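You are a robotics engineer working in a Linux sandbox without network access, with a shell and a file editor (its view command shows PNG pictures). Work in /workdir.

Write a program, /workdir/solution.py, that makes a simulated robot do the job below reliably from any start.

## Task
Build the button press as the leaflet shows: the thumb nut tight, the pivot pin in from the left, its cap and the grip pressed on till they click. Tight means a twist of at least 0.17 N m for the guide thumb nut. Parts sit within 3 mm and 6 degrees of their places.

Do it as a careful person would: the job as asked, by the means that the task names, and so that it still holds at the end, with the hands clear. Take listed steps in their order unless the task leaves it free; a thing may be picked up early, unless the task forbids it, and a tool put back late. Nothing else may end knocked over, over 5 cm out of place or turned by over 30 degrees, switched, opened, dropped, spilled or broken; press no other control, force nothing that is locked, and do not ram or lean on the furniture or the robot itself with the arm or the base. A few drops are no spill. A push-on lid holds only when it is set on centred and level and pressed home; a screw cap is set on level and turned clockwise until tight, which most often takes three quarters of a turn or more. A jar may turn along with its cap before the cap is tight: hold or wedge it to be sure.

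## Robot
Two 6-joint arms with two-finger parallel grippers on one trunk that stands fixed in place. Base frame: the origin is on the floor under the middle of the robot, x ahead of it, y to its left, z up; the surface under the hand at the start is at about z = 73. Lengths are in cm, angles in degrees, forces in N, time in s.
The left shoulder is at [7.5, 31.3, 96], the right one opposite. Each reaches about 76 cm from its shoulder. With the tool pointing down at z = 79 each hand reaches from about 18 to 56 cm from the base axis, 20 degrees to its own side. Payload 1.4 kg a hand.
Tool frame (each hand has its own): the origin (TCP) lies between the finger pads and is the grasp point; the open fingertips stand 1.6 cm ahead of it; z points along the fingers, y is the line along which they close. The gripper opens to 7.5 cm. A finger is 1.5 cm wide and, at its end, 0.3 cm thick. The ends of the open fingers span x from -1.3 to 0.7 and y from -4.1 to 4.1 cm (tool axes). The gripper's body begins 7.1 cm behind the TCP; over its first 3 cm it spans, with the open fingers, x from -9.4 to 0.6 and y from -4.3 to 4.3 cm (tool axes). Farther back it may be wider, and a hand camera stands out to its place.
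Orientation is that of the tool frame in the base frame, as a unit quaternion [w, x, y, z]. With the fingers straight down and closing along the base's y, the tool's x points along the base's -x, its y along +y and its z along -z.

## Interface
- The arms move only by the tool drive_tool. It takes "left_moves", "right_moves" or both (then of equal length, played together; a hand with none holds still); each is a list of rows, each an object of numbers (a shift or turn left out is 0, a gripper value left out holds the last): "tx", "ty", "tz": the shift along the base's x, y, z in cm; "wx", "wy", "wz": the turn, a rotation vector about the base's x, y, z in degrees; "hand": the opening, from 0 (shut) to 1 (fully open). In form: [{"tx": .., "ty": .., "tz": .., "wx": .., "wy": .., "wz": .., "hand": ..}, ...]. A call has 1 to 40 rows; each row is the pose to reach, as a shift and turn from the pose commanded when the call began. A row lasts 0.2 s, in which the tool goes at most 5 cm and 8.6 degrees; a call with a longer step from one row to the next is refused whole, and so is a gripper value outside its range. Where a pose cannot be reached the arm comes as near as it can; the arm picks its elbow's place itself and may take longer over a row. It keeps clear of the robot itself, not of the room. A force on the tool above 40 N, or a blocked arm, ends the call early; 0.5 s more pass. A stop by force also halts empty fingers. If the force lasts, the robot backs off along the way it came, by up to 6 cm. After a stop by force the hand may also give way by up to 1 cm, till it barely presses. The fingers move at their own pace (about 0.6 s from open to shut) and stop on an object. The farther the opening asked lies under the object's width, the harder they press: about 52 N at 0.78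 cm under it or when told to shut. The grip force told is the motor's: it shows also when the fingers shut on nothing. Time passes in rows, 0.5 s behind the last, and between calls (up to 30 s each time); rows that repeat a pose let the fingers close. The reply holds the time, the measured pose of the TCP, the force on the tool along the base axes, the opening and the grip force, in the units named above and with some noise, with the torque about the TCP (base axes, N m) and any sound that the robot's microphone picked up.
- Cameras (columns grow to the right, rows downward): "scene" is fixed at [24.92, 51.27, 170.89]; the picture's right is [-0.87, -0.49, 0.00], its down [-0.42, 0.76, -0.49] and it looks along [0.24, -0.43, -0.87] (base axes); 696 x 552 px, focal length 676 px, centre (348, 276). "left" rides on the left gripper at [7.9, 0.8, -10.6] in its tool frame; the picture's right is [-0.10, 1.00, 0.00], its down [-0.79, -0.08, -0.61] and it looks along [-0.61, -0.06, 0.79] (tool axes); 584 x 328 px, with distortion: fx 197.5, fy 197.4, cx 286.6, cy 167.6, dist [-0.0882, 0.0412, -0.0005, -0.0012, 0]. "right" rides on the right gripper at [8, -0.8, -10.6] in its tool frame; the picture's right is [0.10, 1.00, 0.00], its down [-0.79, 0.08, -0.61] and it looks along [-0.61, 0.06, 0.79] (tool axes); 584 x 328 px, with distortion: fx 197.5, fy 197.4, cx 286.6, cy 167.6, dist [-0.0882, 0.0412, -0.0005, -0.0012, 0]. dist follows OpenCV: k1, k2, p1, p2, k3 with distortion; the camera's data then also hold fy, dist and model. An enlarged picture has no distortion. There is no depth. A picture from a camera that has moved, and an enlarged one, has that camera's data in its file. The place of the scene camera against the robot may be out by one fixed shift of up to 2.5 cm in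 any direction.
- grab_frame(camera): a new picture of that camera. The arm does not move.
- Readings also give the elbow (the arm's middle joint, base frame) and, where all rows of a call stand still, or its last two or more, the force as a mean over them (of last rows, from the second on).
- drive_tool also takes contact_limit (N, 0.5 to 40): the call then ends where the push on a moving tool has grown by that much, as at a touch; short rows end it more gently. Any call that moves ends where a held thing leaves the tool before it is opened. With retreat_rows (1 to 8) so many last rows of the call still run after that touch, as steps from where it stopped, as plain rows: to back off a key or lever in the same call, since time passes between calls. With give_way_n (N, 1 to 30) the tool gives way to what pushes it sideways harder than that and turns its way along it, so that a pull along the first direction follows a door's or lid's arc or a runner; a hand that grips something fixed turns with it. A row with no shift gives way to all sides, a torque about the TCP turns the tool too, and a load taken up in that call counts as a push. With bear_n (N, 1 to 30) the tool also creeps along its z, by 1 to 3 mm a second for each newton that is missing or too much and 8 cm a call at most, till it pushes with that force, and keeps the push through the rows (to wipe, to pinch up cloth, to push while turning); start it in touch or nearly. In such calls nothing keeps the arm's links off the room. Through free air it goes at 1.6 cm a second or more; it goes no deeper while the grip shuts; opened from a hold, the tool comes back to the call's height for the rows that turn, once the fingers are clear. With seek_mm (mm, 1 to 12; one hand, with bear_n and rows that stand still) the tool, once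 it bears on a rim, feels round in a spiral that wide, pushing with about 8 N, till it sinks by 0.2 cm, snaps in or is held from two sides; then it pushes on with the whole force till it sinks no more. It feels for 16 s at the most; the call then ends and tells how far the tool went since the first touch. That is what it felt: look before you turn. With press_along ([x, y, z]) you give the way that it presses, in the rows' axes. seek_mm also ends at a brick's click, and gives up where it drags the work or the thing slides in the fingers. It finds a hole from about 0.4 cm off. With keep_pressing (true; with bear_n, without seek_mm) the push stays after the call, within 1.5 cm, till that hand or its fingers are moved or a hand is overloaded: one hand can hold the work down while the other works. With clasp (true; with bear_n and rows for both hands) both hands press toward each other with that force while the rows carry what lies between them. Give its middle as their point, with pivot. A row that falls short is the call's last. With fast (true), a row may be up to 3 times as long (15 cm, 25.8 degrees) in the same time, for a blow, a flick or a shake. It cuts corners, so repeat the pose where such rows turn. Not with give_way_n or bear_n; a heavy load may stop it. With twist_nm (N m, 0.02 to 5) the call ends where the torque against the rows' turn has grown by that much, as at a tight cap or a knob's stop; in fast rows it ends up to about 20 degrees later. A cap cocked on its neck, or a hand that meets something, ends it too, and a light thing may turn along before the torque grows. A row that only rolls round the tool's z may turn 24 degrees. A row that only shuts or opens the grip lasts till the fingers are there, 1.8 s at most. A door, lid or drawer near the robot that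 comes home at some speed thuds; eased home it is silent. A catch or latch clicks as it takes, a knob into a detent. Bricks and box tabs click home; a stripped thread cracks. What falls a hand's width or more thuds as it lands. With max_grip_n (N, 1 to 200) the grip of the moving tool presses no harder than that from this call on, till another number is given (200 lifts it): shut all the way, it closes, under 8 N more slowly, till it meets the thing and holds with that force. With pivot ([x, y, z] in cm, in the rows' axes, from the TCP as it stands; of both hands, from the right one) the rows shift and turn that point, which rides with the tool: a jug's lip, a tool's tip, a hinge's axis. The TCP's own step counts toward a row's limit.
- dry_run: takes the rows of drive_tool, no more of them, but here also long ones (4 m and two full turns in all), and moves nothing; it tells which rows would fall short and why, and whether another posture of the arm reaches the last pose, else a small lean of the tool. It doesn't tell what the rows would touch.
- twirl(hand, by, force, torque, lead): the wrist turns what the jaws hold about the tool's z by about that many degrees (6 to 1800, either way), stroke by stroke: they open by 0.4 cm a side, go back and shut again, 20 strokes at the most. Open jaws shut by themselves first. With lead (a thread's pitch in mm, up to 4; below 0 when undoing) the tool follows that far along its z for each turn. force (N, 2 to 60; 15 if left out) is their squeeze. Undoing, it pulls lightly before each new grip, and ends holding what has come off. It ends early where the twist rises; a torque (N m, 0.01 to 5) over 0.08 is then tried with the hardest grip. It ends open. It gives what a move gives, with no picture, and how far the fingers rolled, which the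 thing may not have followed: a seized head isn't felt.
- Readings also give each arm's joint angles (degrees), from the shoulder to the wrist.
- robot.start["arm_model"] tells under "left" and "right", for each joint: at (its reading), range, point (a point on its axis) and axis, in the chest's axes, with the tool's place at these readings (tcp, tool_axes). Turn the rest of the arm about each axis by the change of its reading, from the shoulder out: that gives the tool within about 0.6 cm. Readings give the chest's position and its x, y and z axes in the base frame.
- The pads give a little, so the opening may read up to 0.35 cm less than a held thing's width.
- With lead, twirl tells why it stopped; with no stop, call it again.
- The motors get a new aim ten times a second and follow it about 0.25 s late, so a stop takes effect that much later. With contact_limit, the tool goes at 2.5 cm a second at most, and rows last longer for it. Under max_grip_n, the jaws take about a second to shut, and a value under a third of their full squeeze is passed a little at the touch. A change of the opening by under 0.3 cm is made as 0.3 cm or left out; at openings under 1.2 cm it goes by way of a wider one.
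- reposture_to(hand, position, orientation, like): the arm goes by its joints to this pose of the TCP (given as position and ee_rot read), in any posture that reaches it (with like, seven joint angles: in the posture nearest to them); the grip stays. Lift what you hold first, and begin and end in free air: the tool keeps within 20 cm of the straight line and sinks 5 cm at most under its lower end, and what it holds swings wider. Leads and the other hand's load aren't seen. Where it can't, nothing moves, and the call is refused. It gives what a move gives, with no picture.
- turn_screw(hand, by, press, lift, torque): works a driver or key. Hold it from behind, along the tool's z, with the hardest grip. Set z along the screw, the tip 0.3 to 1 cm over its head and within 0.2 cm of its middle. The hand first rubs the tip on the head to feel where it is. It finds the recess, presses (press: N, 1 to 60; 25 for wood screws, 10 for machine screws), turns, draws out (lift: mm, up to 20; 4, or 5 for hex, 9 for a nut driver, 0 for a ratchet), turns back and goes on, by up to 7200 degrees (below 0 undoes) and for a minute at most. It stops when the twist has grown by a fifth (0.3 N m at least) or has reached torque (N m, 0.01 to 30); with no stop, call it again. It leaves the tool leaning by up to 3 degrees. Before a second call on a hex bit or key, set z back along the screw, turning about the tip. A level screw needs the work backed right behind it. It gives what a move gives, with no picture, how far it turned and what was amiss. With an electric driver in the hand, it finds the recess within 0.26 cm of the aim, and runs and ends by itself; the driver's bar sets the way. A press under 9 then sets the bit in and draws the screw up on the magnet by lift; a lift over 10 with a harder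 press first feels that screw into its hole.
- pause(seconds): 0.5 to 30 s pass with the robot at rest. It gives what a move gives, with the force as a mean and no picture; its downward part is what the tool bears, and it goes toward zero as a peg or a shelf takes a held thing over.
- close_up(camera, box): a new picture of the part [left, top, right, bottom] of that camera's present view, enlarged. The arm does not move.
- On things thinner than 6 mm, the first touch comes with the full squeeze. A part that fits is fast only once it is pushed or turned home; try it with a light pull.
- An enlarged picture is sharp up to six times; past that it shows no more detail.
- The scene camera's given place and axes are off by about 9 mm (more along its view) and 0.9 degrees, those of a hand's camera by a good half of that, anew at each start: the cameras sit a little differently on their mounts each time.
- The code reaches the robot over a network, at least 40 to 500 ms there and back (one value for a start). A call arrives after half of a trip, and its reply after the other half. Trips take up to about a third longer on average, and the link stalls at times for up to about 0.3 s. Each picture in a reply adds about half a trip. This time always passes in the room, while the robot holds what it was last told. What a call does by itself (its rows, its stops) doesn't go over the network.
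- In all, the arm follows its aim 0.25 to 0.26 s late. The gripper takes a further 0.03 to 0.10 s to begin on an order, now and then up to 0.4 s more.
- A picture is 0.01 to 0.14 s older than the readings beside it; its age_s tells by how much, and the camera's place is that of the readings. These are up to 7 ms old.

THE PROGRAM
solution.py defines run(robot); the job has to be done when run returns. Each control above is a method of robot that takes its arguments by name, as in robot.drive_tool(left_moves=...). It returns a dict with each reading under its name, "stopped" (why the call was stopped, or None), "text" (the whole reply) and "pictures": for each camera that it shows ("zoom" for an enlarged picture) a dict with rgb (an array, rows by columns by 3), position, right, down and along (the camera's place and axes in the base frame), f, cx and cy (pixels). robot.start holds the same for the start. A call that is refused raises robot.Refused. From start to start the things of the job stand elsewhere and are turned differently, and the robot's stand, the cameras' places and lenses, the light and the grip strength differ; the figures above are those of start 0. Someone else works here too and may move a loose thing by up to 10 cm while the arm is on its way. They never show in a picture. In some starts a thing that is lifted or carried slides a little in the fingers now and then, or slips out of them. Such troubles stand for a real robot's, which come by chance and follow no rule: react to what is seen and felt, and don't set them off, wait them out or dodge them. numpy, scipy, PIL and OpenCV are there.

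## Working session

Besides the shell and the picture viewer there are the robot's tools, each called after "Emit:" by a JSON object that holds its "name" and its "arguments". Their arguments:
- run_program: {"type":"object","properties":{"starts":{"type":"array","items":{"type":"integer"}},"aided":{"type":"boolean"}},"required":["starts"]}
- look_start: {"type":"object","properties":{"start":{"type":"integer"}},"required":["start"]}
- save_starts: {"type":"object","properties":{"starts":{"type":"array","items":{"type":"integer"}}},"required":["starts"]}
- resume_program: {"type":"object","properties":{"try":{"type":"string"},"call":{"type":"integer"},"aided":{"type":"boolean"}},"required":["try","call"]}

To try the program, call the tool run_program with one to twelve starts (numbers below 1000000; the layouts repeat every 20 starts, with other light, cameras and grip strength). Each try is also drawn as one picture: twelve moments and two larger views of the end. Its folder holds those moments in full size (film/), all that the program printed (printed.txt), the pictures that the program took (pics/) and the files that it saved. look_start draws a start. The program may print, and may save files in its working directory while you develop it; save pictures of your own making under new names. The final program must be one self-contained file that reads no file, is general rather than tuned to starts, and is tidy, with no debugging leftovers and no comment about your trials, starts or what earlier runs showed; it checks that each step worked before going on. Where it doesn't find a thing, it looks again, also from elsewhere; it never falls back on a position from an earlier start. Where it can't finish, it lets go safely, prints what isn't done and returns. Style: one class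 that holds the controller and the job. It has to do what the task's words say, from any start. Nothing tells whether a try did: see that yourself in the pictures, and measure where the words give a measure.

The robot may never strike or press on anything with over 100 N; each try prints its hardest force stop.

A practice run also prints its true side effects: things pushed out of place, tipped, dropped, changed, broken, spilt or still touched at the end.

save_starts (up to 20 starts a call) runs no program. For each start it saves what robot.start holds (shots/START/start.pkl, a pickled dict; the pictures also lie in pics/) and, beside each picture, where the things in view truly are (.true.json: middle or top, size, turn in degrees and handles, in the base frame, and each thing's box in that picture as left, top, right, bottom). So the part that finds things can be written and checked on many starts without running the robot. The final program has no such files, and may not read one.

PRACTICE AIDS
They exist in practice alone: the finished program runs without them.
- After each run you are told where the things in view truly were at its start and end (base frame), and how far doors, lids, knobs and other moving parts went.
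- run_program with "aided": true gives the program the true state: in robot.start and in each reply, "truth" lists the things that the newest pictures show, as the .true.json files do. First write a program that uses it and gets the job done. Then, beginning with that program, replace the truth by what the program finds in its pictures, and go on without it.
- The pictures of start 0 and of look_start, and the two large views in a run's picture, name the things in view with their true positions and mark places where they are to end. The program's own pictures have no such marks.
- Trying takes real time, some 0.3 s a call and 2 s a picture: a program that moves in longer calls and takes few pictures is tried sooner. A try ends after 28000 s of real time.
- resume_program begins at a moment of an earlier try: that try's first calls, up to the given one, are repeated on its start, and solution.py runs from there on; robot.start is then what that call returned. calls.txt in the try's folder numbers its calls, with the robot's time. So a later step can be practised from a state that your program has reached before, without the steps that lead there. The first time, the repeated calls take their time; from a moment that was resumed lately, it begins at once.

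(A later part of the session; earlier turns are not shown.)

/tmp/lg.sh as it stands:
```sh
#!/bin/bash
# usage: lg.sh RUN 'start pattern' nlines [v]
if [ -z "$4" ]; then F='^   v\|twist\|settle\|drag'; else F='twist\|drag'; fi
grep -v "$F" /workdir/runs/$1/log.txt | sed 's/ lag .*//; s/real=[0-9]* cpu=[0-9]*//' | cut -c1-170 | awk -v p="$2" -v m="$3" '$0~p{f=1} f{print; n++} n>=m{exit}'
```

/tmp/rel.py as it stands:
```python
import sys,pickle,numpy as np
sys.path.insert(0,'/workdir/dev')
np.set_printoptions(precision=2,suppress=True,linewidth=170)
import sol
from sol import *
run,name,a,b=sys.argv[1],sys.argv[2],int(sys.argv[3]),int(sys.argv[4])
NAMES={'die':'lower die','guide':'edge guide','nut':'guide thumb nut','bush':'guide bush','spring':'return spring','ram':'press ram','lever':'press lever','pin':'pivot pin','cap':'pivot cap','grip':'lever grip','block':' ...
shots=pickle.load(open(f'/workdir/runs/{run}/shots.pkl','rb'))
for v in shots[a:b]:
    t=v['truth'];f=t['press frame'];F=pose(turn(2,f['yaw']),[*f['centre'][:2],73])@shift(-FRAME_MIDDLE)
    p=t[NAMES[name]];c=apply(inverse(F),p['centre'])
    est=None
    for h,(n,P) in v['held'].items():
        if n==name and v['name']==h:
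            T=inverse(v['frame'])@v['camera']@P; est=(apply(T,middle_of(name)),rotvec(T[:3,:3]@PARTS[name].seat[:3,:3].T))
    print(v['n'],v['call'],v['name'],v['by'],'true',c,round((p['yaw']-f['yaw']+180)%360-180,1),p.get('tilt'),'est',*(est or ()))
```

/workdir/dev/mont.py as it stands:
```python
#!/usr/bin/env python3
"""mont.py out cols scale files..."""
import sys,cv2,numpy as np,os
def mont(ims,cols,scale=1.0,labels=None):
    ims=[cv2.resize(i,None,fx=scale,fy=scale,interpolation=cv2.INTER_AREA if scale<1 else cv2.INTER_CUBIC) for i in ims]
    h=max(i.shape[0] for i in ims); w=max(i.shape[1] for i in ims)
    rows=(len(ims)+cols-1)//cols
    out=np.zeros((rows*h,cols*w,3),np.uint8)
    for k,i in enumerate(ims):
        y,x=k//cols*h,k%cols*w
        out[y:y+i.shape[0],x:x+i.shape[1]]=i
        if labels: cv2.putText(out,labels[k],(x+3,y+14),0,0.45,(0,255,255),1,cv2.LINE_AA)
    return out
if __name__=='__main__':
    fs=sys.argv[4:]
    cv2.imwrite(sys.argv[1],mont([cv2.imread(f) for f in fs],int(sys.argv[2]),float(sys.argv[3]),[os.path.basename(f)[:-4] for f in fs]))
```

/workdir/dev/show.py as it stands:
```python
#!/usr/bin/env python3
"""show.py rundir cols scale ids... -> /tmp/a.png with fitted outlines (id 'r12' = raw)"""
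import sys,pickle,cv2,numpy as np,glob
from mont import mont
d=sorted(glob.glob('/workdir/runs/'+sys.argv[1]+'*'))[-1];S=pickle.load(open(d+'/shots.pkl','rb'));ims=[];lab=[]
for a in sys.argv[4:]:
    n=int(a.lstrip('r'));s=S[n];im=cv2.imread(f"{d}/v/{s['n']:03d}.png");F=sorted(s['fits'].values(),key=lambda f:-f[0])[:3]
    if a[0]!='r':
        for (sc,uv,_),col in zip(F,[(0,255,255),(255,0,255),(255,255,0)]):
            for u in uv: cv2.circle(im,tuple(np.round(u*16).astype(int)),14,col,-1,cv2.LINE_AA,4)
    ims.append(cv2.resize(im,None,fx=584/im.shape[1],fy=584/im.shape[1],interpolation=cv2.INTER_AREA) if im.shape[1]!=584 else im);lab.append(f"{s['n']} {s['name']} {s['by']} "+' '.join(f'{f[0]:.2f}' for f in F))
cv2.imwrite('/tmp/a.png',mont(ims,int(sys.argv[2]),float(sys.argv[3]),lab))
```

Emit:
{"name": "resume_program", "arguments": {"try": "048_start133", "call": 280, "aided": true}}

```text
start 133: the program ran to its end; ended at 2104 s after 1881 calls; force stops 0; side effects: none; picture: runs/049_start133/film.png
truly, at the start (base frame, cm): press frame middle [66.9, -31.0, 85.1], turned -81.0 degrees; lower die middle [51.6, 8.4, 76.4], turned -67.0 degrees; guide bush middle [36.2, 33.5, 74.8], turned -135.0 degrees; return spring middle [37.9, 28.0, 74.2], turned -30.0 degrees; press ram middle [44.1, 28.5, 78.0], turned 171.0 degrees; press lever middle [38.0, -26.7, 74.0], turned -1.0 degrees; pivot pin middle [49.5, 13.5, 77.0], turned -67.0 degrees; edge guide middle [38.3, -5.3, 74.1], turned -66.0 degrees; pivot cap middle [43.6, -33.0, 73.8], turned 122.0 degrees; lever grip middle [44.2, -42.3, 74.4], turned 168.0 degrees; guide thumb nut middle [29.7, -38.6, 73.9], turned 57.0 degrees; die block middle [49.5, 13.5, 74.6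], turned -67.0 degrees
truly, at the end (base frame, cm): press frame middle [46.8, -12.0, 85.1], turned -87.0 degrees; lower die middle [42.5, -10.4, 78.9], turned -89.0 degrees; guide bush middle [36.2, 33.5, 74.8], turned -135.0 degrees; return spring middle [37.9, 28.0, 74.2], turned -30.0 degrees; press ram middle [44.1, 28.5, 78.0], turned 171.0 degrees; press lever middle [42.4, -55.0, 74.0], turned -141.0 degrees; pivot pin middle [49.4, 13.7, 77.0], turned -67.0 degrees; edge guide middle [42.7, -16.8, 79.8], turned -87.0 degrees; pivot cap middle [37.4, 19.4, 73.8], turned 171.0 degrees; lever grip middle [36.3, -58.0, 76.6], turned -108.0 degrees; guide thumb nut middle [29.7, -38.6, 73.9], turned 57.0 degrees; die block middle [49.4, 13.7, 74.6], turned -67.0 degrees; leaflet middle [75.6, 10.4, 86.3], turned -94.0 degrees
die {'straight': [1, 1, 0, 1, 0], 'sp3': [1, 1, 1, 0, 1], 'sp5': [1, 1, 1, 0, 1], 'sp3w': [1, 0, 0, 0, 1], 'ros': [1, 1, 1, 1, 1], 'lean': [1, 1, 1, 1, 1]}
guide {'straight': [1, 0, 1, 1, 0, 0, 0, 0], 'sp3': [1, 1, 1, 1, 1, 0, 1, 1], 'sp5': [1, 1, 1, 1, 1, 1, 1, 1], 'sp3w': [1, 1, 1, 1, 1, 1, 1, 1], 'ros': [1, 1, 1, 1, 1, 1, 1, 1], 'lean': [0, 0, 0, 0, 0, 1, 0, 1]}
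```

```bash
cd /workdir; grep TRIAL runs/049_start133/log.txt | sort -s -k2,2 | cut -c1-120
```

```text
TRIAL lean [0.19 0.1  1.66] [ 0.24 -0.08  0.08] [ 0.24 -0.08  0.08] 1
TRIAL lean [-0.05  0.08  1.39] [0.34 0.04 0.14] [0.34 0.04 0.14] 1
TRIAL lean [0.04 0.   1.31] [ 0.26 -0.1   0.09] [ 0.26 -0.1   0.09] 1
TRIAL lean [0.17 0.06 1.42] [ 0.2  -0.09  0.  ] [ 0.2  -0.09  0.  ] 1
TRIAL lean [0.11 0.03 1.55] [ 0.34 -0.08  0.26] [ 0.34 -0.08  0.26] 1
TRIAL lean [-0.03  0.09  2.53] [0.11 0.39 2.19] [0.06 0.41 2.12] 0
TRIAL lean [-0.1  -0.01  2.45] [0.18 0.14 2.13] [0.24 0.2  2.15] 0
TRIAL lean [-0.02  0.12  2.52] [0.13 0.52 2.21] [0.26 0.06 2.11] 0
TRIAL lean [-0.04  0.12  2.37] [ 0.13 -0.07  2.1 ] [ 0.1  -0.14  2.09] 0
TRIAL lean [ 0.12 -0.    2.44] [0.01 0.36 2.24] [0.15 0.34 2.15] 0
TRIAL lean [-0.09 -0.11  2.56] [-0.08  0.13  1.89] [-0.06  0.05  1.14] 1
TRIAL lean [0.08 0.05 2.48] [0.07 0.08 2.11] [0.13 0.17 2.09] 0
TRIAL lean [-0.03 -0.01  2.39] [-0.14  0.02  1.53] [-0.14  0.02  1.53] 1
TRIAL ros [-0.11  0.14  1.22] [0.28 0.05 0.38] [0.28 0.05 0.38] 1
TRIAL ros [-0.04  0.18  1.31] [ 0.2  -0.14  0.44] [ 0.2  -0.14  0.44] 1
TRIAL ros [-0.01  0.08  1.51] [ 0.26 -0.06  0.36] [ 0.26 -0.06  0.36] 1
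TRIAL ros [-0.09  0.06  1.37] [ 0.35 -0.06  0.76] [ 0.21 -0.15  0.1 ] 1
TRIAL ros [ 0.04 -0.1   1.53] [ 0.17 -0.24  0.61] [ 0.17 -0.24  0.61] 1
TRIAL ros [0.03 0.02 2.46] [0.   0.09 1.74] [0.   0.09 1.74] 1
TRIAL ros [ 0.11 -0.17  2.47] [-0.14  0.07  1.86] [-0.13  0.03  1.19] 1
TRIAL ros [0.05 0.12 2.56] [-0.2   0.08  1.71] [-0.2   0.08  1.71] 1
TRIAL ros [0.03 0.01 2.34] [-0.08  0.05  1.6 ] [-0.08  0.05  1.6 ] 1
TRIAL ros [0.02 0.04 2.46] [-0.2   0.08  1.75] [-0.06  0.09  1.12] 1
TRIAL ros [-0.27  0.1   2.6 ] [-0.12  0.08  1.82] [-0.12  0.08  1.04] 1
TRIAL ros [-0.04 -0.04  2.31] [-0.06  0.06  2.  ] [-0.04  0.06  1.29] 1
TRIAL ros [ 0.11 -0.    2.45] [-0.17  0.03  1.98] [-0.11 -0.05  1.06] 1
TRIAL sp3 [0.04 0.05 1.27] [ 0.27 -0.04  0.54] [ 0.27 -0.04  0.54] 1
TRIAL sp3 [-0.25 -0.01  1.24] [ 0.24 -0.07  0.69] [ 0.24 -0.07  0.69] 1
TRIAL sp3 [-0.    0.02  1.5 ] [ 0.3  -0.02  0.82] [ 0.17 -0.08  0.08] 1
TRIAL sp3 [ 0.06 -0.    1.43] [-0.02 -0.06  1.09] [-0.25 -0.34  1.13] 0
TRIAL sp3 [0.16 0.01 1.49] [ 0.24 -0.17  0.82] [ 0.3  -0.12  0.32] 1
TRIAL sp3 [0.   0.06 2.45] [-0.03  0.11  1.77] [-0.05  0.1   0.96] 1
TRIAL sp3 [-0.15  0.08  2.45] [-0.11  0.05  1.82] [-0.1   0.18  1.15] 1
TRIAL sp3 [0.11 0.03 2.49] [-0.15  0.03  1.51] [-0.15  0.03  1.51] 1
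TRIAL sp3 [0.13 0.03 2.33] [-0.02  0.06  1.71] [-0.02  0.06  1.71] 1
TRIAL sp3 [-0.17 -0.08  2.34] [-0.04  0.03  1.88] [-0.03  0.01  1.17] 1
TRIAL sp3 [0.01 0.   2.5 ] [0.16 0.15 2.25] [0.26 0.2  2.15] 0
TRIAL sp3 [0.13 0.15 2.43] [-0.14 -0.02  1.97] [-0.08 -0.01  1.16] 1
TRIAL sp3 [-0.05  0.04  2.57] [-0.11  0.03  1.97] [-0.04  0.01  1.13] 1
TRIAL sp3w [ 0.17 -0.21  1.7 ] [ 0.22 -0.15  0.49] [ 0.22 -0.15  0.49] 1
TRIAL sp3w [ 0.07 -0.1   1.61] [-0.23 -0.07  1.11] [-0.31 -0.36  1.15] 0
TRIAL sp3w [-0.1  -0.01  1.27] [-0.11 -0.04  1.22] [-0.18 -0.25  1.17] 0
TRIAL sp3w [-0.11  0.1   1.39] [-0.01 -0.02  1.32] [-0.01 -0.02  1.32] 0
TRIAL sp3w [0.08 0.07 1.34] [ 0.23 -0.18  0.28] [ 0.23 -0.18  0.28] 1
TRIAL sp3w [-0.1   0.02  2.41] [-0.05  0.07  1.68] [-0.05  0.07  1.68] 1
TRIAL sp3w [0.12 0.06 2.42] [-0.15 -0.05  1.71] [-0.15 -0.05  1.71] 1
TRIAL sp3w [ 0.05 -0.16  2.33] [-0.22  0.06  1.56] [-0.22  0.06  1.56] 1
TRIAL sp3w [-0.13 -0.07  2.42] [-0.04  0.14  1.37] [-0.04  0.14  1.37] 1
TRIAL sp3w [0.09 0.06 2.26] [-0.05  0.    1.54] [-0.05  0.    1.54] 1
TRIAL sp3w [0.   0.07 2.41] [-0.04  0.15  1.82] [-0.08  0.11  1.16] 1
TRIAL sp3w [-0.02 -0.05  2.44] [-0.09  0.15  1.65] [-0.09  0.15  1.65] 1
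TRIAL sp3w [-0.01 -0.    2.51] [-0.12 -0.01  1.69] [-0.12 -0.01  1.69] 1
TRIAL sp5 [-0.05 -0.09  1.28] [ 0.25 -0.04  0.2 ] [ 0.25 -0.04  0.2 ] 1
TRIAL sp5 [ 0.1  -0.09  1.37] [ 0.2  -0.16  0.35] [ 0.2  -0.16  0.35] 1
TRIAL sp5 [-0.   -0.03  1.44] [ 0.34 -0.11  0.27] [ 0.34 -0.11  0.27] 1
TRIAL sp5 [-0.   -0.07  1.45] [-0.14 -0.02  1.24] [-0.33 -0.1   1.2 ] 0
TRIAL sp5 [0.11 0.12 1.32] [ 0.38 -0.02  0.73] [ 0.23 -0.19  0.1 ] 1
TRIAL sp5 [0.17 0.08 2.42] [-0.13  0.11  1.69] [-0.13  0.11  1.69] 1
TRIAL sp5 [ 0.07 -0.01  2.56] [-0.19 -0.03  1.75] [-0.19 -0.03  1.75] 1
TRIAL sp5 [ 0.   -0.01  2.36] [-0.2  -0.02  1.68] [-0.2  -0.02  1.68] 1
TRIAL sp5 [-0.05 -0.07  2.54] [-0.15 -0.    1.59] [-0.15 -0.    1.59] 1
TRIAL sp5 [ 0.03 -0.15  2.5 ] [-0.09  0.07  1.91] [-0.05  0.04  1.2 ] 1
TRIAL sp5 [0.09 0.2  2.41] [-0.08  0.05  1.84] [-0.08  0.03  1.08] 1
TRIAL sp5 [0.02 0.07 2.4 ] [-0.15 -0.05  1.86] [-0.1  -0.02  1.06] 1
TRIAL sp5 [0.16 0.09 2.42] [-0.03  0.03  1.5 ] [-0.03  0.03  1.5 ] 1
TRIAL straight [0.07 0.03 1.51] [ 0.11 -0.15  0.96] [ 0.12 -0.22  0.1 ] 1
TRIAL straight [-0.01 -0.02  1.53] [ 0.03 -0.03  1.16] [ 0.2  -0.16  0.15] 1
TRIAL straight [0.02 0.1  1.49] [ 0.07 -0.32  1.14] [-0.58 -0.29  1.21] 0
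TRIAL straight [ 0.09 -0.06  1.51] [ 0.18 -0.27  1.15] [ 0.28 -0.09  0.66] 1
TRIAL straight [0.07 0.07 1.44] [ 0.05 -0.11  1.13] [ 0.04 -0.1   1.19] 0
TRIAL straight [ 0.   -0.2   2.38] [0.06 0.08 1.98] [0.02 0.04 1.31] 1
TRIAL straight [ 0.03 -0.02  2.47] [ 0.09 -0.15  2.09] [-0.   -0.1   2.06] 0
TRIAL straight [-0.   -0.    2.47] [ 0.11 -0.08  2.14] [-0.16  0.03  1.51] 1
TRIAL straight [-0.03 -0.04  2.42] [ 0.02 -0.07  2.08] [-0.07  0.06  1.26] 1
TRIAL straight [-0.14  0.07  2.37] [-0.07 -0.04  2.12] [-0.05  0.01  2.08] 0
TRIAL straight [0.03 0.1  2.46] [0.09 0.14 2.12] [0.14 0.16 2.07] 0
TRIAL straight [-0.11  0.09  2.63] [ 0.07 -0.03  2.13] [0.09 0.06 2.11] 0
TRIAL straight [-0.02  0.2   2.46] [-0.01  0.06  2.07] [0.11 0.05 2.06] 0
```

```bash
cd /workdir; /tmp/lg.sh 048_start139 'STEP ram' 62 v | cut -c1-130; echo; /tmp/lg.sh 048_start103 'STEP ram' 40 v | cut -c1-130
```

```text
[#592 t=1053 ] STEP ram
[#592 t=1053 ] plan ram left 45 w 2.6 skew 0 cost 0.4 None
   v244 ram loose 0.59 [-0.18  0.09 -0.38]
   v245 ram loose 0.62 [-0.02  0.04  0.08]
   v246 left held True 0.62 [-0.01 -0.15  0.05] [-0.3   0.06  0.19]
[#602 t=1069 ] take left ram True gap 2.52 [ -4.  -1. 149. -11.  -4.  -5.]
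   v247 left frame ok 0.62 [ 0.01  0.    0.03 -0.    0.   -0.  ]
   v248 left held True 0.61 [ 0.02  0.01 -0.01] [-0.07  0.05  0.  ]
   v249 left focus spring True 0.63 [ 0.07  0.04  0.02  0.01  0.   -0.  ]
   v250 right frame ok 0.54 [ 0.01  0.   -0.01 -0.    0.   -0.  ]
   v251 right held True 0.50 [ 0.09  0.07 -0.08] [ 0.04 -0.04  0.  ]
   v252 right focus spring True 0.58 [ 0.2   0.14 -0.22  0.12 -0.11 -0.  ]
   v253 left frame ok 0.62 [ 0.    0.    0.01 -0.    0.    0.  ]
   v254 left held True 0.62 [-0. -0.  0.] [-0.04  0.    0.  ]
   v255 left focus spring True 0.63 [ 0.22  0.16 -0.21  0.12 -0.12 -0.  ]
   v256 right frame ok 0.54 [ 0.    0.   -0.01 -0.    0.   -0.  ]
   v257 right held True 0.51 [ 0.01  0.01 -0.01] [ 0.03 -0.02  0.  ]
   v258 right focus spring False 0.60 [ 0.22  0.15 -0.21  0.13 -0.13 -0.  ]
   settle in 3
   v259 left frame ok 0.63 [ 0.  0.  0. -0.  0. -0.]
   v260 left held True 0.62 [-0.01 -0.   -0.  ] [-0.03  0.02  0.01]
   v261 left focus spring True 0.61 [ 0.23  0.16 -0.21  0.13 -0.13 -0.  ]
   v262 right frame ok 0.54 [ 0.    0.   -0.01  0.    0.    0.  ]
   v263 right held True 0.50 [ 0. -0.  0.] [0.01 0.   0.  ]
   v264 right focus spring False 0.60 [ 0.23  0.16 -0.2   0.14 -0.14 -0.  ]
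   settle in 3
   v265 left frame ok 0.62 [ 0.    0.    0.01 -0.    0.   -0.  ]
   v266 left held True 0.61 [0. 0. 0.] [-0.01 -0.    0.  ]
   v267 left focus spring True 0.63 [ 0.24  0.17 -0.2   0.14 -0.14 -0.  ]
   v268 right frame ok 0.55 [ 0.    0.   -0.01  0.    0.    0.  ]
   v269 right held True 0.54 [-0. -0.  0.] [ 0.03 -0.01  0.  ]
   v270 right focus spring False 0.60 [ 0.24  0.17 -0.2   0.14 -0.15 -0.  ]
   settle in 4
   #642 put_ram [ 0.11 -0.04  9.71] -> [ 0.84 -0.41  9.31 -0.58 -2.47 -0.28]
   v271 left frame ok 0.58 [ 0.    0.    0.01 -0.    0.   -0.  ]
   v272 left held True 0.62 [0.11 0.09 0.01] [ 0.25 -0.32 -0.01]
   v273 left focus spring True 0.42 [ 0.48  0.29 -0.16  0.14 -0.13 -0.  ]
   v274 right frame ok 0.50 [ 0.    0.   -0.01  0.    0.    0.  ]
   v275 right held True 0.52 [-0.05 -0.04  0.02] [-0.15  0.21 -0.  ]
   v276 right focus spring True 0.38 [ 0.37  0.21 -0.08  0.15 -0.17 -0.  ]
[#648 t=1103 ] TROUBLE ram the ram is not in the spring
   v277 left held True 0.64 [-0.11 -0.12 -0.02] [-0.03 -0.78 -0.13]
[#655 t=1120 ] set_down ['left'] None
[#655 t=1120 ] recover [Trouble('the ram is not in the spring')] None
   v278 scene frame ok 0.63 [ 0.  0.  0.  0. -0. -0.]
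   v280 block loose 0.82 [ 0.04 -0.03 -0.13]
   v281 pin loose 0.58 [ 0.04 -0.02 -0.01]
   v282 lever loose 0.75 [ 0.03 -0.03  0.  ]
   v283 grip loose 0.64 [ 0.03 -0.03 -0.06]
   v284 cap loose 0.68 [ 0.03 -0.03 -0.01]
   v285 ram loose 0.55 [-0.08  0.07  0.04]
[#665 t=1131 ] survey 8 pics; sought [] errors {} frame [ 47.3  -11.41 -85.28] ([48.0, -10.9], -84.0, 0)
[#665 t=1131 ] STEP ram
   v286 right frame ok 0.49 [-0. -0.  0.  0. -0. -0.]
   v287 right focus spring True 0.39 [ 0.04  0.04 -0.05  0.15 -0.18 -0.  ]
[#668 t=1141 ] see_seated ['spring'] True
[#668 t=1141 ] plan ram left 50 w 2.6 skew 0 cost 0.6 None
   v288 ram loose 0.50 [-0.14  0.01 -0.04]
   v289 ram loose 0.53 [-0.06  0.   -0.  ]
   settle in 3
   v290 left held True 0.69 [-0.05 -0.03  0.01] [-0.1  -0.21  0.56]
[#679 t=1156 ] take left ram True gap 2.52 [ -6.  41. 121.  11. -36. 104.]

[#431 t=838 ] STEP ram
[#431 t=838 ] plan ram left 50 w 2.6 skew 0 cost 0.4 None
   v202 ram loose 0.52 [ 0.29  0.19 -0.22]
   v203 ram loose 0.56 [-0.11 -0.08  0.1 ]
   settle in 3
   v204 left held True 0.69 [0.   0.05 0.1 ] [-0.14  0.52 -0.15]
[#444 t=858 ] take left ram True gap 2.51 [-10.  20. 125. -15.  -1.  -0.]
   v205 left frame ok 0.67 [-0.02 -0.    0.04  0.    0.04  0.01]
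   v206 left held True 0.61 [-0.    0.    0.03] [-0.04  0.06 -0.01]
   v207 left focus spring True 0.62 [-0.02  0.13  0.05  0.01  0.   -0.  ]
   v208 right frame ok 0.60 [0.   0.01 0.   0.02 0.02 0.01]
   v209 right held True 0.58 [ 0.26  0.21 -0.24] [ 1.14 -1.41  0.04]
   v210 right focus spring True 0.63 [ 0.06  0.16 -0.21  0.13 -0.1   0.  ]
   v211 left frame ok 0.65 [-0.01 -0.    0.02  0.01  0.02  0.01]
   v212 left held True 0.56 [-0.01 -0.    0.  ] [-0.09  0.12  0.  ]
   v213 left focus spring True 0.54 [ 0.1   0.19 -0.19  0.18 -0.13  0.  ]
   v214 right frame ok 0.57 [0.   0.   0.   0.01 0.01 0.  ]
   v215 right held True 0.61 [ 0.04  0.04 -0.02] [ 0.18 -0.22  0.02]
   v216 right focus spring False 0.61 [ 0.11  0.19 -0.19  0.21 -0.15  0.  ]
   settle in 3
   v217 left frame ok 0.66 [-0.01 -0.    0.02  0.    0.02  0.01]
   v218 left held True 0.61 [-0.01 -0.02 -0.04] [-0.11  0.11  0.  ]
   v219 left focus spring True 0.47 [ 0.11  0.18 -0.18  0.2  -0.16  0.  ]
   v220 right frame ok 0.58 [ 0.    0.   -0.    0.01  0.01  0.  ]
   v221 right held True 0.64 [-0.01 -0.01  0.04] [ 0.1  -0.13  0.02]
   v222 right focus spring False 0.62 [ 0.11  0.18 -0.18  0.2  -0.17  0.  ]
   v223 left frame ok 0.66 [-0.    0.    0.01  0.    0.01  0.  ]
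   v224 left held True 0.59 [-0.    0.    0.01] [-0.04  0.04  0.02]
   v225 left focus spring True 0.56 [ 0.12  0.18 -0.18  0.21 -0.18  0.  ]
   v226 right frame ok 0.58 [ 0.    0.   -0.    0.01  0.01  0.  ]
   v227 right held True 0.63 [ 0.02  0.02 -0.01] [ 0.05 -0.07  0.02]
   v228 right focus spring False 0.62 [ 0.12  0.18 -0.17  0.22 -0.19  0.  ]
   v229 left frame ok 0.65 [-0.  0.  0.  0.  0.  0.]
   v230 left held True 0.58 [-0. -0. -0.] [-0.04  0.04  0.  ]
   v231 left focus spring True 0.57 [ 0.12  0.18 -0.17  0.22 -0.19  0.  ]
   v232 right frame ok 0.58 [ 0.01 -0.   -0.   -0.01 -0.01 -0.  ]
   v233 right held True 0.61 [ 0.01  0.01 -0.  ] [ 0.04 -0.05  0.01]
   v234 right focus spring True 0.67 [ 0.14  0.18 -0.23  0.32 -0.28  0.  ]
   settle in 4
   v235 left frame ok 0.66 [-0.   -0.    0.01  0.    0.01  0.  ]
```

```bash
cd /workdir/dev; python show.py 048_start139 4 0.68 249 252 251 267 270 269 273 276; cd ..; export OMP_NUM_THREADS=1; python /tmp/rel.py 048_start139 spring 247 290 | grep focus; python /tmp/rel.py 048_start139 ram 247 277 | grep held;  /tmp/lg.sh 048_start139 'STEP spring' 12;  /tmp/lg.sh 048_start139 '#679' 16; /tmp/lg.sh 048_start103 '#444' 8
```

```text
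249 607 left see_focus true [-0.01 -0.09 19.5 ] -141.0 0 est
252 610 right see_focus true [-0.01 -0.09 19.5 ] -141.0 0 est
255 615 left see_focus true [-0.01 -0.09 19.5 ] -141.0 0 est
258 618 right see_focus true [-0.01 -0.09 19.5 ] -141.0 0 est
261 624 left see_focus true [-0.01 -0.09 19.5 ] -141.0 0 est
264 627 right see_focus true [-0.01 -0.09 19.5 ] -141.0 0 est
267 634 left see_focus true [-0.01 -0.09 19.5 ] -141.0 0 est
270 637 right see_focus true [-0.01 -0.09 19.5 ] -141.0 0 est
273 645 left see_focus true [ 0.21  0.09 19.7 ] -141.0 12 est
276 648 right see_focus true [ 0.21  0.09 19.7 ] -140.0 12 est
287 668 right see_focus true [ 0.1 -0.  19.5] -141.0 0 est
248 606 left see_held true [ 0.14 -0.51 27.3 ] -64.0 1 est [ 0.08 -0.59 27.43] [-0.14  0.47 49.63]
251 609 right see_held true [ 0.14 -0.51 27.3 ] -64.0 1 est
254 614 left see_held true [ 0.38 -0.13 26.6 ] -64.0 1 est [ 0.4  -0.13 26.68] [ 0.28  0.41 49.87]
257 617 right see_held true [ 0.38 -0.13 26.6 ] -64.0 1 est
260 623 left see_held true [ 0.48 -0.14 26.7 ] -64.0 0 est [ 0.47 -0.07 26.77] [ 0.27  0.1  49.92]
263 626 right see_held true [ 0.48 -0.14 26.7 ] -64.0 0 est
266 633 left see_held true [ 0.29 -0.12 26.  ] -64.0 0 est [ 0.32 -0.1  26.06] [ 0.36  0.11 50.13]
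269 636 right see_held true [ 0.29 -0.12 26.  ] -64.0 0 est
272 644 left see_held true [ 1.02  0.2  25.7 ] -64.0 2 est [ 1.02  0.27 25.81] [ 0.65 -2.79 49.77]
275 647 right see_held true [ 1.02  0.2  25.7 ] -64.0 2 est
[#534 t=980 ] STEP spring
[#534 t=980 ] plan spring right 25 w 2.2 skew 0 cost 0.0 None
[#544 t=1002 ] take right spring True gap 2.14 [ 50.  38. 105.  12.   1.   0.]
   #561 put_spring [-0.14 -0.02  0.35] -> [ 0.17 -0.12  0.    0.24 -0.05 -0.35]
   #571 put_spring [-0.12  0.06  0.39] -> [-0.06 -0.03  0.02  0.16  0.07 -0.06]
[#571 t=1032 ] lower ['right'] True
[#578 t=1038 ] leave ['right'] None
[#583 t=1047 ] see_seated ['spring'] True
[#583 t=1047 ] DONE spring (array([-0.01, -0.09, 19.5 ]), 0, 135.0)
[#583 t=1047 ] CHECKPOINT spring call 583
[#592 t=1053 ] survey 8 pics; sought [] errors {} frame [ 47.28 -11.38 -85.28] ([48.0, -10.9], -84.0, 0)
[#592 t=1053 ] STEP ram
[#679 t=1156 ] take left ram True gap 2.52 [ -6.  41. 121.  11. -36. 104.]
   #725 put_ram [-0.05 -0.06  9.57] -> [ 0.87 -0.38  9.18 -0.68 -2.25 -0.33]
[#731 t=1199 ] TROUBLE ram the ram is not in the spring
[#738 t=1216 ] set_down ['left'] None
[#738 t=1216 ] recover [Trouble('the ram is not in the spring')] None
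[#748 t=1228 ] survey 8 pics; sought [] errors {} frame [ 47.3  -11.4  -85.28] ([48.0, -10.9], -84.0, 0)
[#748 t=1228 ] STEP ram
[#751 t=1238 ] see_seated ['spring'] True
[#751 t=1238 ] plan ram left 50 w 2.6 skew 0 cost 0.6 None
[#759 t=1251 ] take left ram True gap 2.52 [ -6.  40. 122.   7. -35. 102.]
   #801 put_ram [-0.   -0.    9.45] -> [-0.09 -0.04  7.81  0.21 -0.   -0.2 ]
   #824 put_ram [-0.06 -0.01  7.14] -> [-0.15  0.07  5.24  0.33  0.25 -0.13]
   #825 lower [-0.15  0.07  5.24] -> [-0.18  0.16  4.    0.05  0.35 -0.06]
   #826 lower [-0.18  0.16  4.  ] -> [-0.26  0.12  2.32  0.25  0.67  0.13]
   #827 lower [-0.26  0.12  2.32] -> [-0.23  0.04  1.33  0.09  0.12  0.03]
   #828 lower [-0.23  0.04  1.33] -> [-0.19  0.08 -0.    0.17  0.49 -0.01]
[#444 t=858 ] take left ram True gap 2.51 [-10.  20. 125. -15.  -1.  -0.]
   #498 put_ram [0.04 0.01 9.5 ] -> [ 0.52 -0.27  8.66 -0.51 -1.57  0.19]
[#504 t=898 ] TROUBLE ram the ram is not in the spring
[#511 t=918 ] set_down ['left'] None
[#511 t=918 ] recover [Trouble('the ram is not in the spring')] None
[#521 t=929 ] survey 8 pics; sought [] errors {'block': 1.7, 'pin': 1.7, 'ram': 1.7} frame [ 47.83 -12.66 -86.87] ([49.3, -12.7], -87.0, 0)
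[#521 t=929 ] STEP ram
[#524 t=938 ] see_seated ['spring'] True
```

View /tmp/a.png

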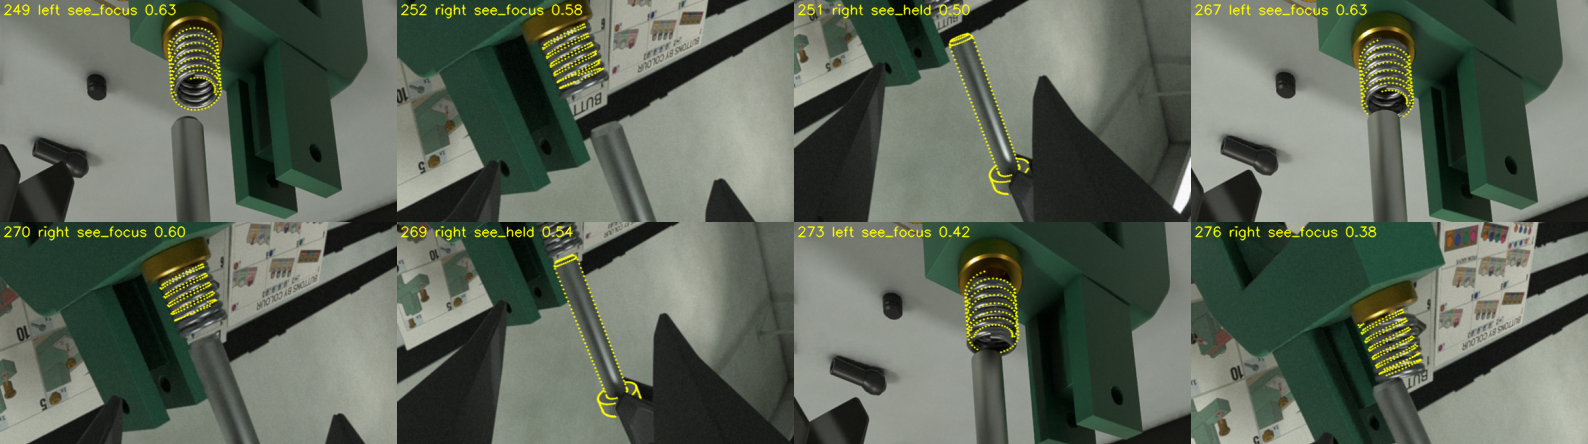

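```bash
cd /workdir; sed -n 1,270p src/b_vision.py
```

```text
# ---------------------------------------------------------------- shapes, as the cameras see them
# A shape holds points on its edges (with their direction), on rims (with the normals to both sides), cones and
# points along tubes (these three show only as outlines) and convex solids (which hide what lies behind them).

FACES = 14
NOTHING = dict(edges=np.zeros((0, 6)), rims=np.zeros((0, 4, 3)), cones=np.zeros((0, 9)), tubes=np.zeros((0, 7)),
               solids=np.zeros((0, FACES + 2, 4)))


def join(*shapes):
    return {k: np.concatenate([NOTHING[k]] + [s[k] for s in shapes if k in s]) for k in NOTHING}


def moved(T, shape):
    edges, rims, cones, tubes, solids = join(shape).values()
    R = T[:3, :3].T
    normals = solids[..., :3] @ R
    return dict(edges=np.c_[apply(T, edges[:, :3]), edges[:, 3:] @ R], rims=rims @ R + np.outer([1, 0, 0, 0], T[:3, 3]),
                cones=np.c_[apply(T, cones[:, :3]), cones[:, 3:6] @ R, cones[:, 6:]],
                tubes=np.c_[apply(T, tubes[:, :3]), tubes[:, 3:6] @ R, tubes[:, 6:]],
                solids=np.concatenate([normals, solids[..., 3:] + (normals @ T[:3, 3])[..., None]], -1))


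def wire(points, step=.25):
    points, edges = np.array(points, float), []
        n = max(1, round(np.linalg.norm(b - a) / step))
        edges.append(np.c_[a + (np.arange(n)[:, None] + .5) / n * (b - a), np.tile(unit(b - a), (n, 1))])
    return dict(edges=np.vstack(edges))


def ring(radius, at, axis=Z, step=.12):
    a = np.linspace(0, 2 * np.pi, max(16, round(2 * np.pi * radius / step)), endpoint=False)
    edges = np.c_[radius * np.cos(a), radius * np.sin(a), 0 * a, -np.sin(a), np.cos(a), 0 * a]
    return moved(along(axis, at), dict(edges=edges))


def solid(planes):
    planes = np.array(planes, float)
    planes /= np.linalg.norm(planes[:, :3], axis=1)[:, None]
    return dict(solids=planes[np.arange(FACES + 2) % len(planes)][None])


def hull(points):
    return solid(np.unique(ConvexHull(points).equations.round(4), axis=0) * [1, 1, 1, -1])


def block(x, y, z):
    return solid([(-1, 0, 0, -x[0]), (1, 0, 0, x[1]), (0, -1, 0, -y[0]), (0, 1, 0, y[1]), (0, 0, -1, -z[0]), (0, 0, 1, z[1])])


def loop(x, y, z):
    return [(x[0], y[0], z), (x[1], y[0], z), (x[1], y[1], z), (x[0], y[1], z), (x[0], y[0], z)]


def brick(x, y, z, step=.25):
    low, high = loop(x, y, z[0]), loop(x, y, z[1])
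    return join(block(x, y, z), wire(low, step), wire(high, step), *[wire(pair, step) for pair in zip(low[:4], high)])


def rod(a, b, radius):
    a, b = np.array(a, float), np.array(b, float)
    return dict(cones=np.r_[a, unit(b - a), radius, radius, np.linalg.norm(b - a)][None])


def lathe(profile, at=(0, 0, 0), axis=Z, smooth=False):
    """A turned shape from (radius, height) pairs; a smooth one has an edge only at its foot, and rims elsewhere."""
    shapes = [ring(r, (0, 0, z)) for r, z in profile]
    runs = np.diff([*profile, (0, profile[-1][1])], axis=0)
    for i in range(1, len(profile)) if smooth else ():
        points, tangents = np.split(shapes[i]['edges'], 2, 1)
        normals = [rise * np.cross(tangents, Z) - run * Z for run, rise in runs[i - 1:i + 1]]
        shapes[i] = dict(rims=np.stack([points, tangents, *normals], 1))
    inset = np.cos(np.pi / FACES)
    for (r0, z0), (r1, z1) in zip(profile, profile[1:]):
        if z1 > z0:
            slope = (r1 - r0) / (z1 - z0)
            sides = [(np.cos(a), np.sin(a), -slope * inset, (r0 - slope * z0) * inset)
                     for a in np.arange(FACES) * 2 * np.pi / FACES]
            shapes += [dict(cones=np.array([[0, 0, z0, 0, 0, 1, r0, r1, z1 - z0]])),
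                       solid(sides + [(0, 0, -1, -z0), (0, 0, 1, z1)])]
    return moved(along(axis, at), join(*shapes))


def coil(radius, thickness, turns, heights):
    """Wire wound about the z axis, with its middle at these heights after so many turns."""
    t = np.arange(0, turns[-1], .025)
    points = np.c_[radius * turn(2, 360 * t)[..., 0][:, :2], np.interp(t, turns, heights)]
    tubes = np.c_[points, unit(np.gradient(points, axis=0)), 0 * t + thickness / 2]
    return join(dict(tubes=tubes, solids=lathe([(radius - .02, heights[0]), (radius - .02, heights[-1] - .06)])['solids']))


def variants(shape):
    """The ways in which a shape may show: a coil's wire may begin anywhere around its axis."""
    return [moved(pose(turn(2, a)), shape) for a in range(0, 360, 60)] if len(shape['tubes']) else [shape]


def shadow_of(boxes):
    """Boxes as a shape that only hides."""
    return join(*[moved(b.pose, block(*np.c_[-b.half, b.half])) for b in boxes])


def hidden(points, eye, solids, grow=-.015):
    """Which points have a solid between them and the eye."""
    if not len(solids) or not len(points):
        return np.zeros(len(points), bool)
    normals, points = np.float32(solids[..., :3].reshape(-1, 3).T), np.float32(points)
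    room = np.float32(solids[..., 3].ravel() + grow) - points @ normals
    rate = (np.float32(eye) - points) @ normals
    t = (room / np.where(np.abs(rate) < 1e-9, np.float32(1e-9), rate)).reshape(len(points), len(solids), -1)
    entering = rate.reshape(t.shape) <= -1e-9
    return (np.where(entering, t, 0).max(2) < np.where(entering, 1, t).min(2)).any(1)


def contour(shape, eye):
    """Edge points of a shape, with its outlines as the eye sees them."""
    rims = shape['rims']
    rims = rims[(rims[:, 2:] * (eye - rims[:, :1])).sum(2).prod(1) < 0]
    middle, tangent, radius = np.split(shape['tubes'], [3, 6], 1)
    across = radius * unit(np.cross(tangent, eye - middle))
    edges = [shape['edges'], rims[:, :2].reshape(-1, 6), np.c_[middle + across, tangent], np.c_[middle - across, tangent]]
    for cone in shape['cones']:
        foot, axis, (r0, r1, height) = cone[:3], cone[3:6], cone[6:]
        rise = (eye - foot) @ axis
        side = eye - foot - axis * rise
        cos = (r0 + (r1 - r0) / height * rise) / max(np.linalg.norm(side), 1e-9)
        if abs(cos) < 1:
            f = np.linspace(0, 1, 2 * max(1, round(height / (.1 if height < 3 else .25))) + 1)[1::2, None]
            side = unit(side)
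            across = np.sqrt(1 - cos ** 2) * np.cross(axis, side)
            for out in (side * cos + across, side * cos - across):
                line = axis * height + out * (r1 - r0)
                edges.append(np.c_[foot + out * r0 + f * line, np.tile(unit(line), (len(f), 1))])
    return np.vstack(edges)


# ---------------------------------------------------------------- matching shapes to pictures
# A view is a dict: the picture, its gradients, the lens, the camera's pose and the cover that may hide things.

Match = namedtuple('Match', 'pose score count information')


def make_view(picture, camera):
    rgb = np.asarray(picture['rgb'])
    image = cv2.GaussianBlur(np.log(rgb.astype(np.float32) + 25), (0, 0), 1.)
    gx, gy = cv2.Sobel(image, -1, 1, 0, scale=1 / 8), cv2.Sobel(image, -1, 0, 1, scale=1 / 8)
    total = np.ones((1, 3), np.float32)
    tensor = cv2.merge([cv2.transform(product, total) for product in (gx * gx, gx * gy, gy * gy)])
    grain = np.sqrt(np.percentile(tensor[::3, ::3, 0] + tensor[::3, ::3, 2], 40))
    return dict(rgb=rgb, tensor=tensor, grain=max(.002, 1.5 * float(grain)), camera=camera, cover=NOTHING, maps={},
                f=picture['f'], centre=np.array([picture['cx'], picture['cy']]) - .5, size=np.array(rgb.shape[1::-1]))


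def project(view, points):
    seen = apply(inverse(view['camera']), points)
    return view['centre'] + view['f'] * seen[..., :2] / np.maximum(seen[..., 2:], .5)


def on_level(view, pixels, z):
    """Where the rays through pixels meet the height z."""
    pixels = np.asarray(pixels, float)
    rays = np.concatenate([(pixels - view['centre']) / view['f'], np.ones(pixels.shape[:-1] + (1,))], -1)
    rays, eye = rays @ view['camera'][:3, :3].T, view['camera'][:3, 3]
    return eye + rays * (z - eye[2]) / np.minimum(rays[..., 2:], -1e-3)


def in_view(view, points, border=3):
    uv = project(view, points)
    ahead = (points - view['camera'][:3, 3]) @ view['camera'][:3, 2] > 2
    return ahead & ((uv > border) & (uv < view['size'] - 1 - border)).all(-1)


def outline(shape, T, view, border=3):
    """The edge points of a shape at T that the view shows."""
    eye = apply(inverse(T), view['camera'][:3, 3])
    edges = contour(shape, eye)
    edges = edges[in_view(view, apply(T, edges[:, :3]), border)]
    edges = edges[np.abs((unit(eye - edges[:, :3]) * edges[:, 3:]).sum(1)) < .97]
    edges = edges[~hidden(edges[:, :3], eye, shape['solids'])]
    return edges[~hidden(apply(T, edges[:, :3]), view['camera'][:3, 3], view['cover']['solids'], .03)]


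def pixels_of(view, T, edges):
    """Pixels of edge points and the normals there."""
    uv = project(view, apply(T, edges[:, :3]))
    tangent = unit(project(view, apply(T, edges[:, :3] + .01 * edges[:, 3:])) - uv)
    return uv, np.c_[-tangent[:, 1], tangent[:, 0]]


def contrast(tensor, nx, ny):
    across = tensor[..., 0] * nx * nx + 2 * tensor[..., 1] * nx * ny + tensor[..., 2] * ny * ny
    return np.sqrt(np.maximum(3 * across - 2 * (tensor[..., 0] + tensor[..., 2]), 0))


def strength(view, value):
    value = np.maximum(value - .7 * view['grain'], 0)
    return value / (value + 2.5 * view['grain'])


def crossings(view, uv, normals, reach):
    """Offsets and strengths of the picture's edges along each normal."""
    steps = np.arange(-reach - 1, reach + 2.)
    grid = np.float32(uv[:, None] + normals[:, None] * steps[:, None])
    tangent = np.float32(normals[:, None, ::-1] * [1, -1])
    tensor = sum(cv2.remap(view['tensor'], grid + k * tangent, None, cv2.INTER_LINEAR) for k in (-2, 0, 2)) / 3
    value = contrast(tensor, normals[:, :1], normals[:, 1:])
    before, here, after = value[:, :-2], value[:, 1:-1], value[:, 2:]
    peak = (here >= before) & (here > after)
    fine = .5 * (before - after) / np.minimum(before - 2 * here + after, -1e-9)
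    return steps[1:-1] + np.where(peak, fine, 0), np.where(peak, strength(view, here), 0)


def fit(shape, T, view, trust, widths=(4, 2, 1)):
    """Draws a shape's edges onto those of the view; trust is the information of the pose T, in its own axes."""
    prior = T
    for width in widths:
        edges = outline(shape, T, view)
        if not len(edges):
            return Match(T, 0., 0, np.zeros((6, 6)))
        points, (uv, normals) = edges[:, :3], pixels_of(view, T, edges)
        offsets, strengths = crossings(view, uv, normals, int(2.5 * width + 2))
        for _ in range(4):
            M = inverse(view['camera']) @ T
            seen = apply(M, points)
            errors = offsets - ((project(view, apply(T, points)) - uv) * normals).sum(1)[:, None]
            likeness = strengths * np.exp(-.5 * (errors / width) ** 2)
            best = np.arange(len(points)), likeness.argmax(1)
            J = (np.c_[normals, -(normals * seen[:, :2]).sum(1) / seen[:, 2]] * view['f'] / seen[:, 2:]) @ M[:3, :3]
            J = np.c_[J, np.radians(np.cross(points, J))]
            weight = .3 * likeness[best] / width ** 2
            information = J.T @ (J * weight[:, None])
            T = nudge(T, np.linalg.solve(information + trust, J.T @ (weight * errors[best]) - trust @ between(prior, T)))
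    return Match(T, float(likeness[best].mean()), len(points), information)


def trust_of(*spread):
    return np.diag(1 / np.array(spread, float) ** 2)


def edge_maps(view, cell):
    """Edge strength in eight directions, pooled over cells of that many pixels."""
    if cell not in view['maps']:
        maps = [strength(view, contrast(view['tensor'], np.float32(np.cos(a)), np.float32(np.sin(a))))
                for a in np.arange(8) * np.pi / 8]
        view['maps'][cell] = [cv2.dilate(m, np.ones((cell + 1, cell + 1), np.uint8))[::cell, ::cell] for m in maps]
    return view['maps'][cell]


def sweep(shape, T, view, reach, cell):
    """Scores of the shape's outline when it is slid over the picture by up to reach pixels."""
    edges = outline(shape, T, view, -(reach // 2))
    edges, n = edges[::len(edges) // 200 + 1], reach // cell
    total = np.zeros((2 * n + 1, 2 * n + 1), np.float32)
    if len(edges) < 10:
        return total
    uv, normals = pixels_of(view, T, edges)
    maps = edge_maps(view, cell)
    rows, columns = maps[0].shape
    for (x, y), k in zip(np.round(uv / cell).astype(int), np.round(heading(normals) / 22.5).astype(int) % 8):
        x0, x1, y0, y1 = max(x - n, 0), min(x + n + 1, columns), max(y - n, 0), min(y + n + 1, rows)
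        if x1 > x0 and y1 > y0:
            total[y0 - y + n:y1 - y + n, x0 - x + n:x1 - x + n] += maps[k][y0:y1, x0:x1]
    return total / len(edges)


def search(shape, poses, view, reach, trust, middle, level=False, cell=2, tries=4):
    """The best fit from several poses, each slid by up to reach cm across the view (with level: over the table)."""
    seeds, shapes = [], variants(shape)
    for T, shape in product(poses, shapes):
        centre = apply(T, middle)
```

```bash
cd /workdir; sed -n 270,300p src/b_vision.py; cat dev/views.py | head -40
```

```text
        centre = apply(T, middle)
        depth = max(apply(inverse(view['camera']), centre)[2], 3.)
        scores = sweep(shape, T, view, int(min(reach * view['f'] / depth, 300)) + cell, cell)
        peaks = np.argwhere((scores == cv2.dilate(scores, np.ones((5, 5)))) & (scores > .75 * scores.max()))
        for y, x in peaks[np.argsort(-scores[tuple(peaks.T)])[:tries]]:
            slide = (np.array([x, y]) - len(scores) // 2) * cell
            step = (on_level(view, project(view, centre) + slide, centre[2]) - centre if level
                    else view['camera'][:3, :2] @ slide * depth / view['f'])
            seeds.append((scores[y, x], shape, shift(step) @ T))
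    seeds.sort(key=lambda seed: -seed[0])
    fits = [fit(shape, T, view, trust, (1.5 * cell, 2, 1)) for _, shape, T in seeds[:tries + len(shapes) - 1]]
    return max(fits, key=lambda match: match.score, default=Match(poses[0], 0., 0, np.zeros((6, 6))))


def tints(rgb, white):
    """Which pixels are green, yellow, red, black or grey, if white is the table's colour."""
    r, g, b = np.moveaxis((np.float32(rgb) + 4) / (white + 4), -1, 0)
    masks = dict(green=(g > 1.22 * r) & (g > 1.04 * b), yellow=(r > 1.25 * b) & (g > 1.12 * b) & (r > .95 * g),
                 red=(r > 1.3 * g) & (g < 1.15 * b))
    plain = ~(masks['green'] | masks['yellow'] | masks['red'])
    return dict(masks, black=~masks['green'] & (r + g + b < 2.1) & (r - b < .15), grey=plain)


def tint_share(view, points, tint):
    """The share of the points at which the view shows that tint."""
    points = points[in_view(view, points)]
    points = points[~hidden(points, view['camera'][:3, 3], view['cover']['solids'])]
    columns, rows = project(view, points).round().astype(int).T
    return tints(view['rgb'][rows, columns], view['white'])[tint].sum() / max(len(points), 1)


from off import *
def shot(run,n,cache={}):
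    d=sorted(glob.glob('/workdir/runs/'+run+'*'))[-1]
    if d not in cache: cache[d]=pickle.load(open(d+'/shots.pkl','rb'))
    s=cache[d][n];rgb=cv2.imread(f'{d}/v/{n:03d}.png')[...,::-1].copy()
    v=make_view(dict(rgb=rgb,f=s['f'],cx=s['centre'][0]+.5,cy=s['centre'][1]+.5),s['camera']);v['name']=s['name'];return v,s
def draw(v,shape,T,text=''):
    im=np.ascontiguousarray(v['rgb'][...,::-1]);im=np.uint8(255*(im/255.)**.75)
    for u in project(v,apply(T,outline(shape,T,v)[:,:3])): cv2.circle(im,tuple(np.round(u*16).astype(int)),12,(0,255,255),-1,cv2.LINE_AA,4)
    cv2.putText(im,text,(4,20),0,.6,(0,0,255),2);return im
```

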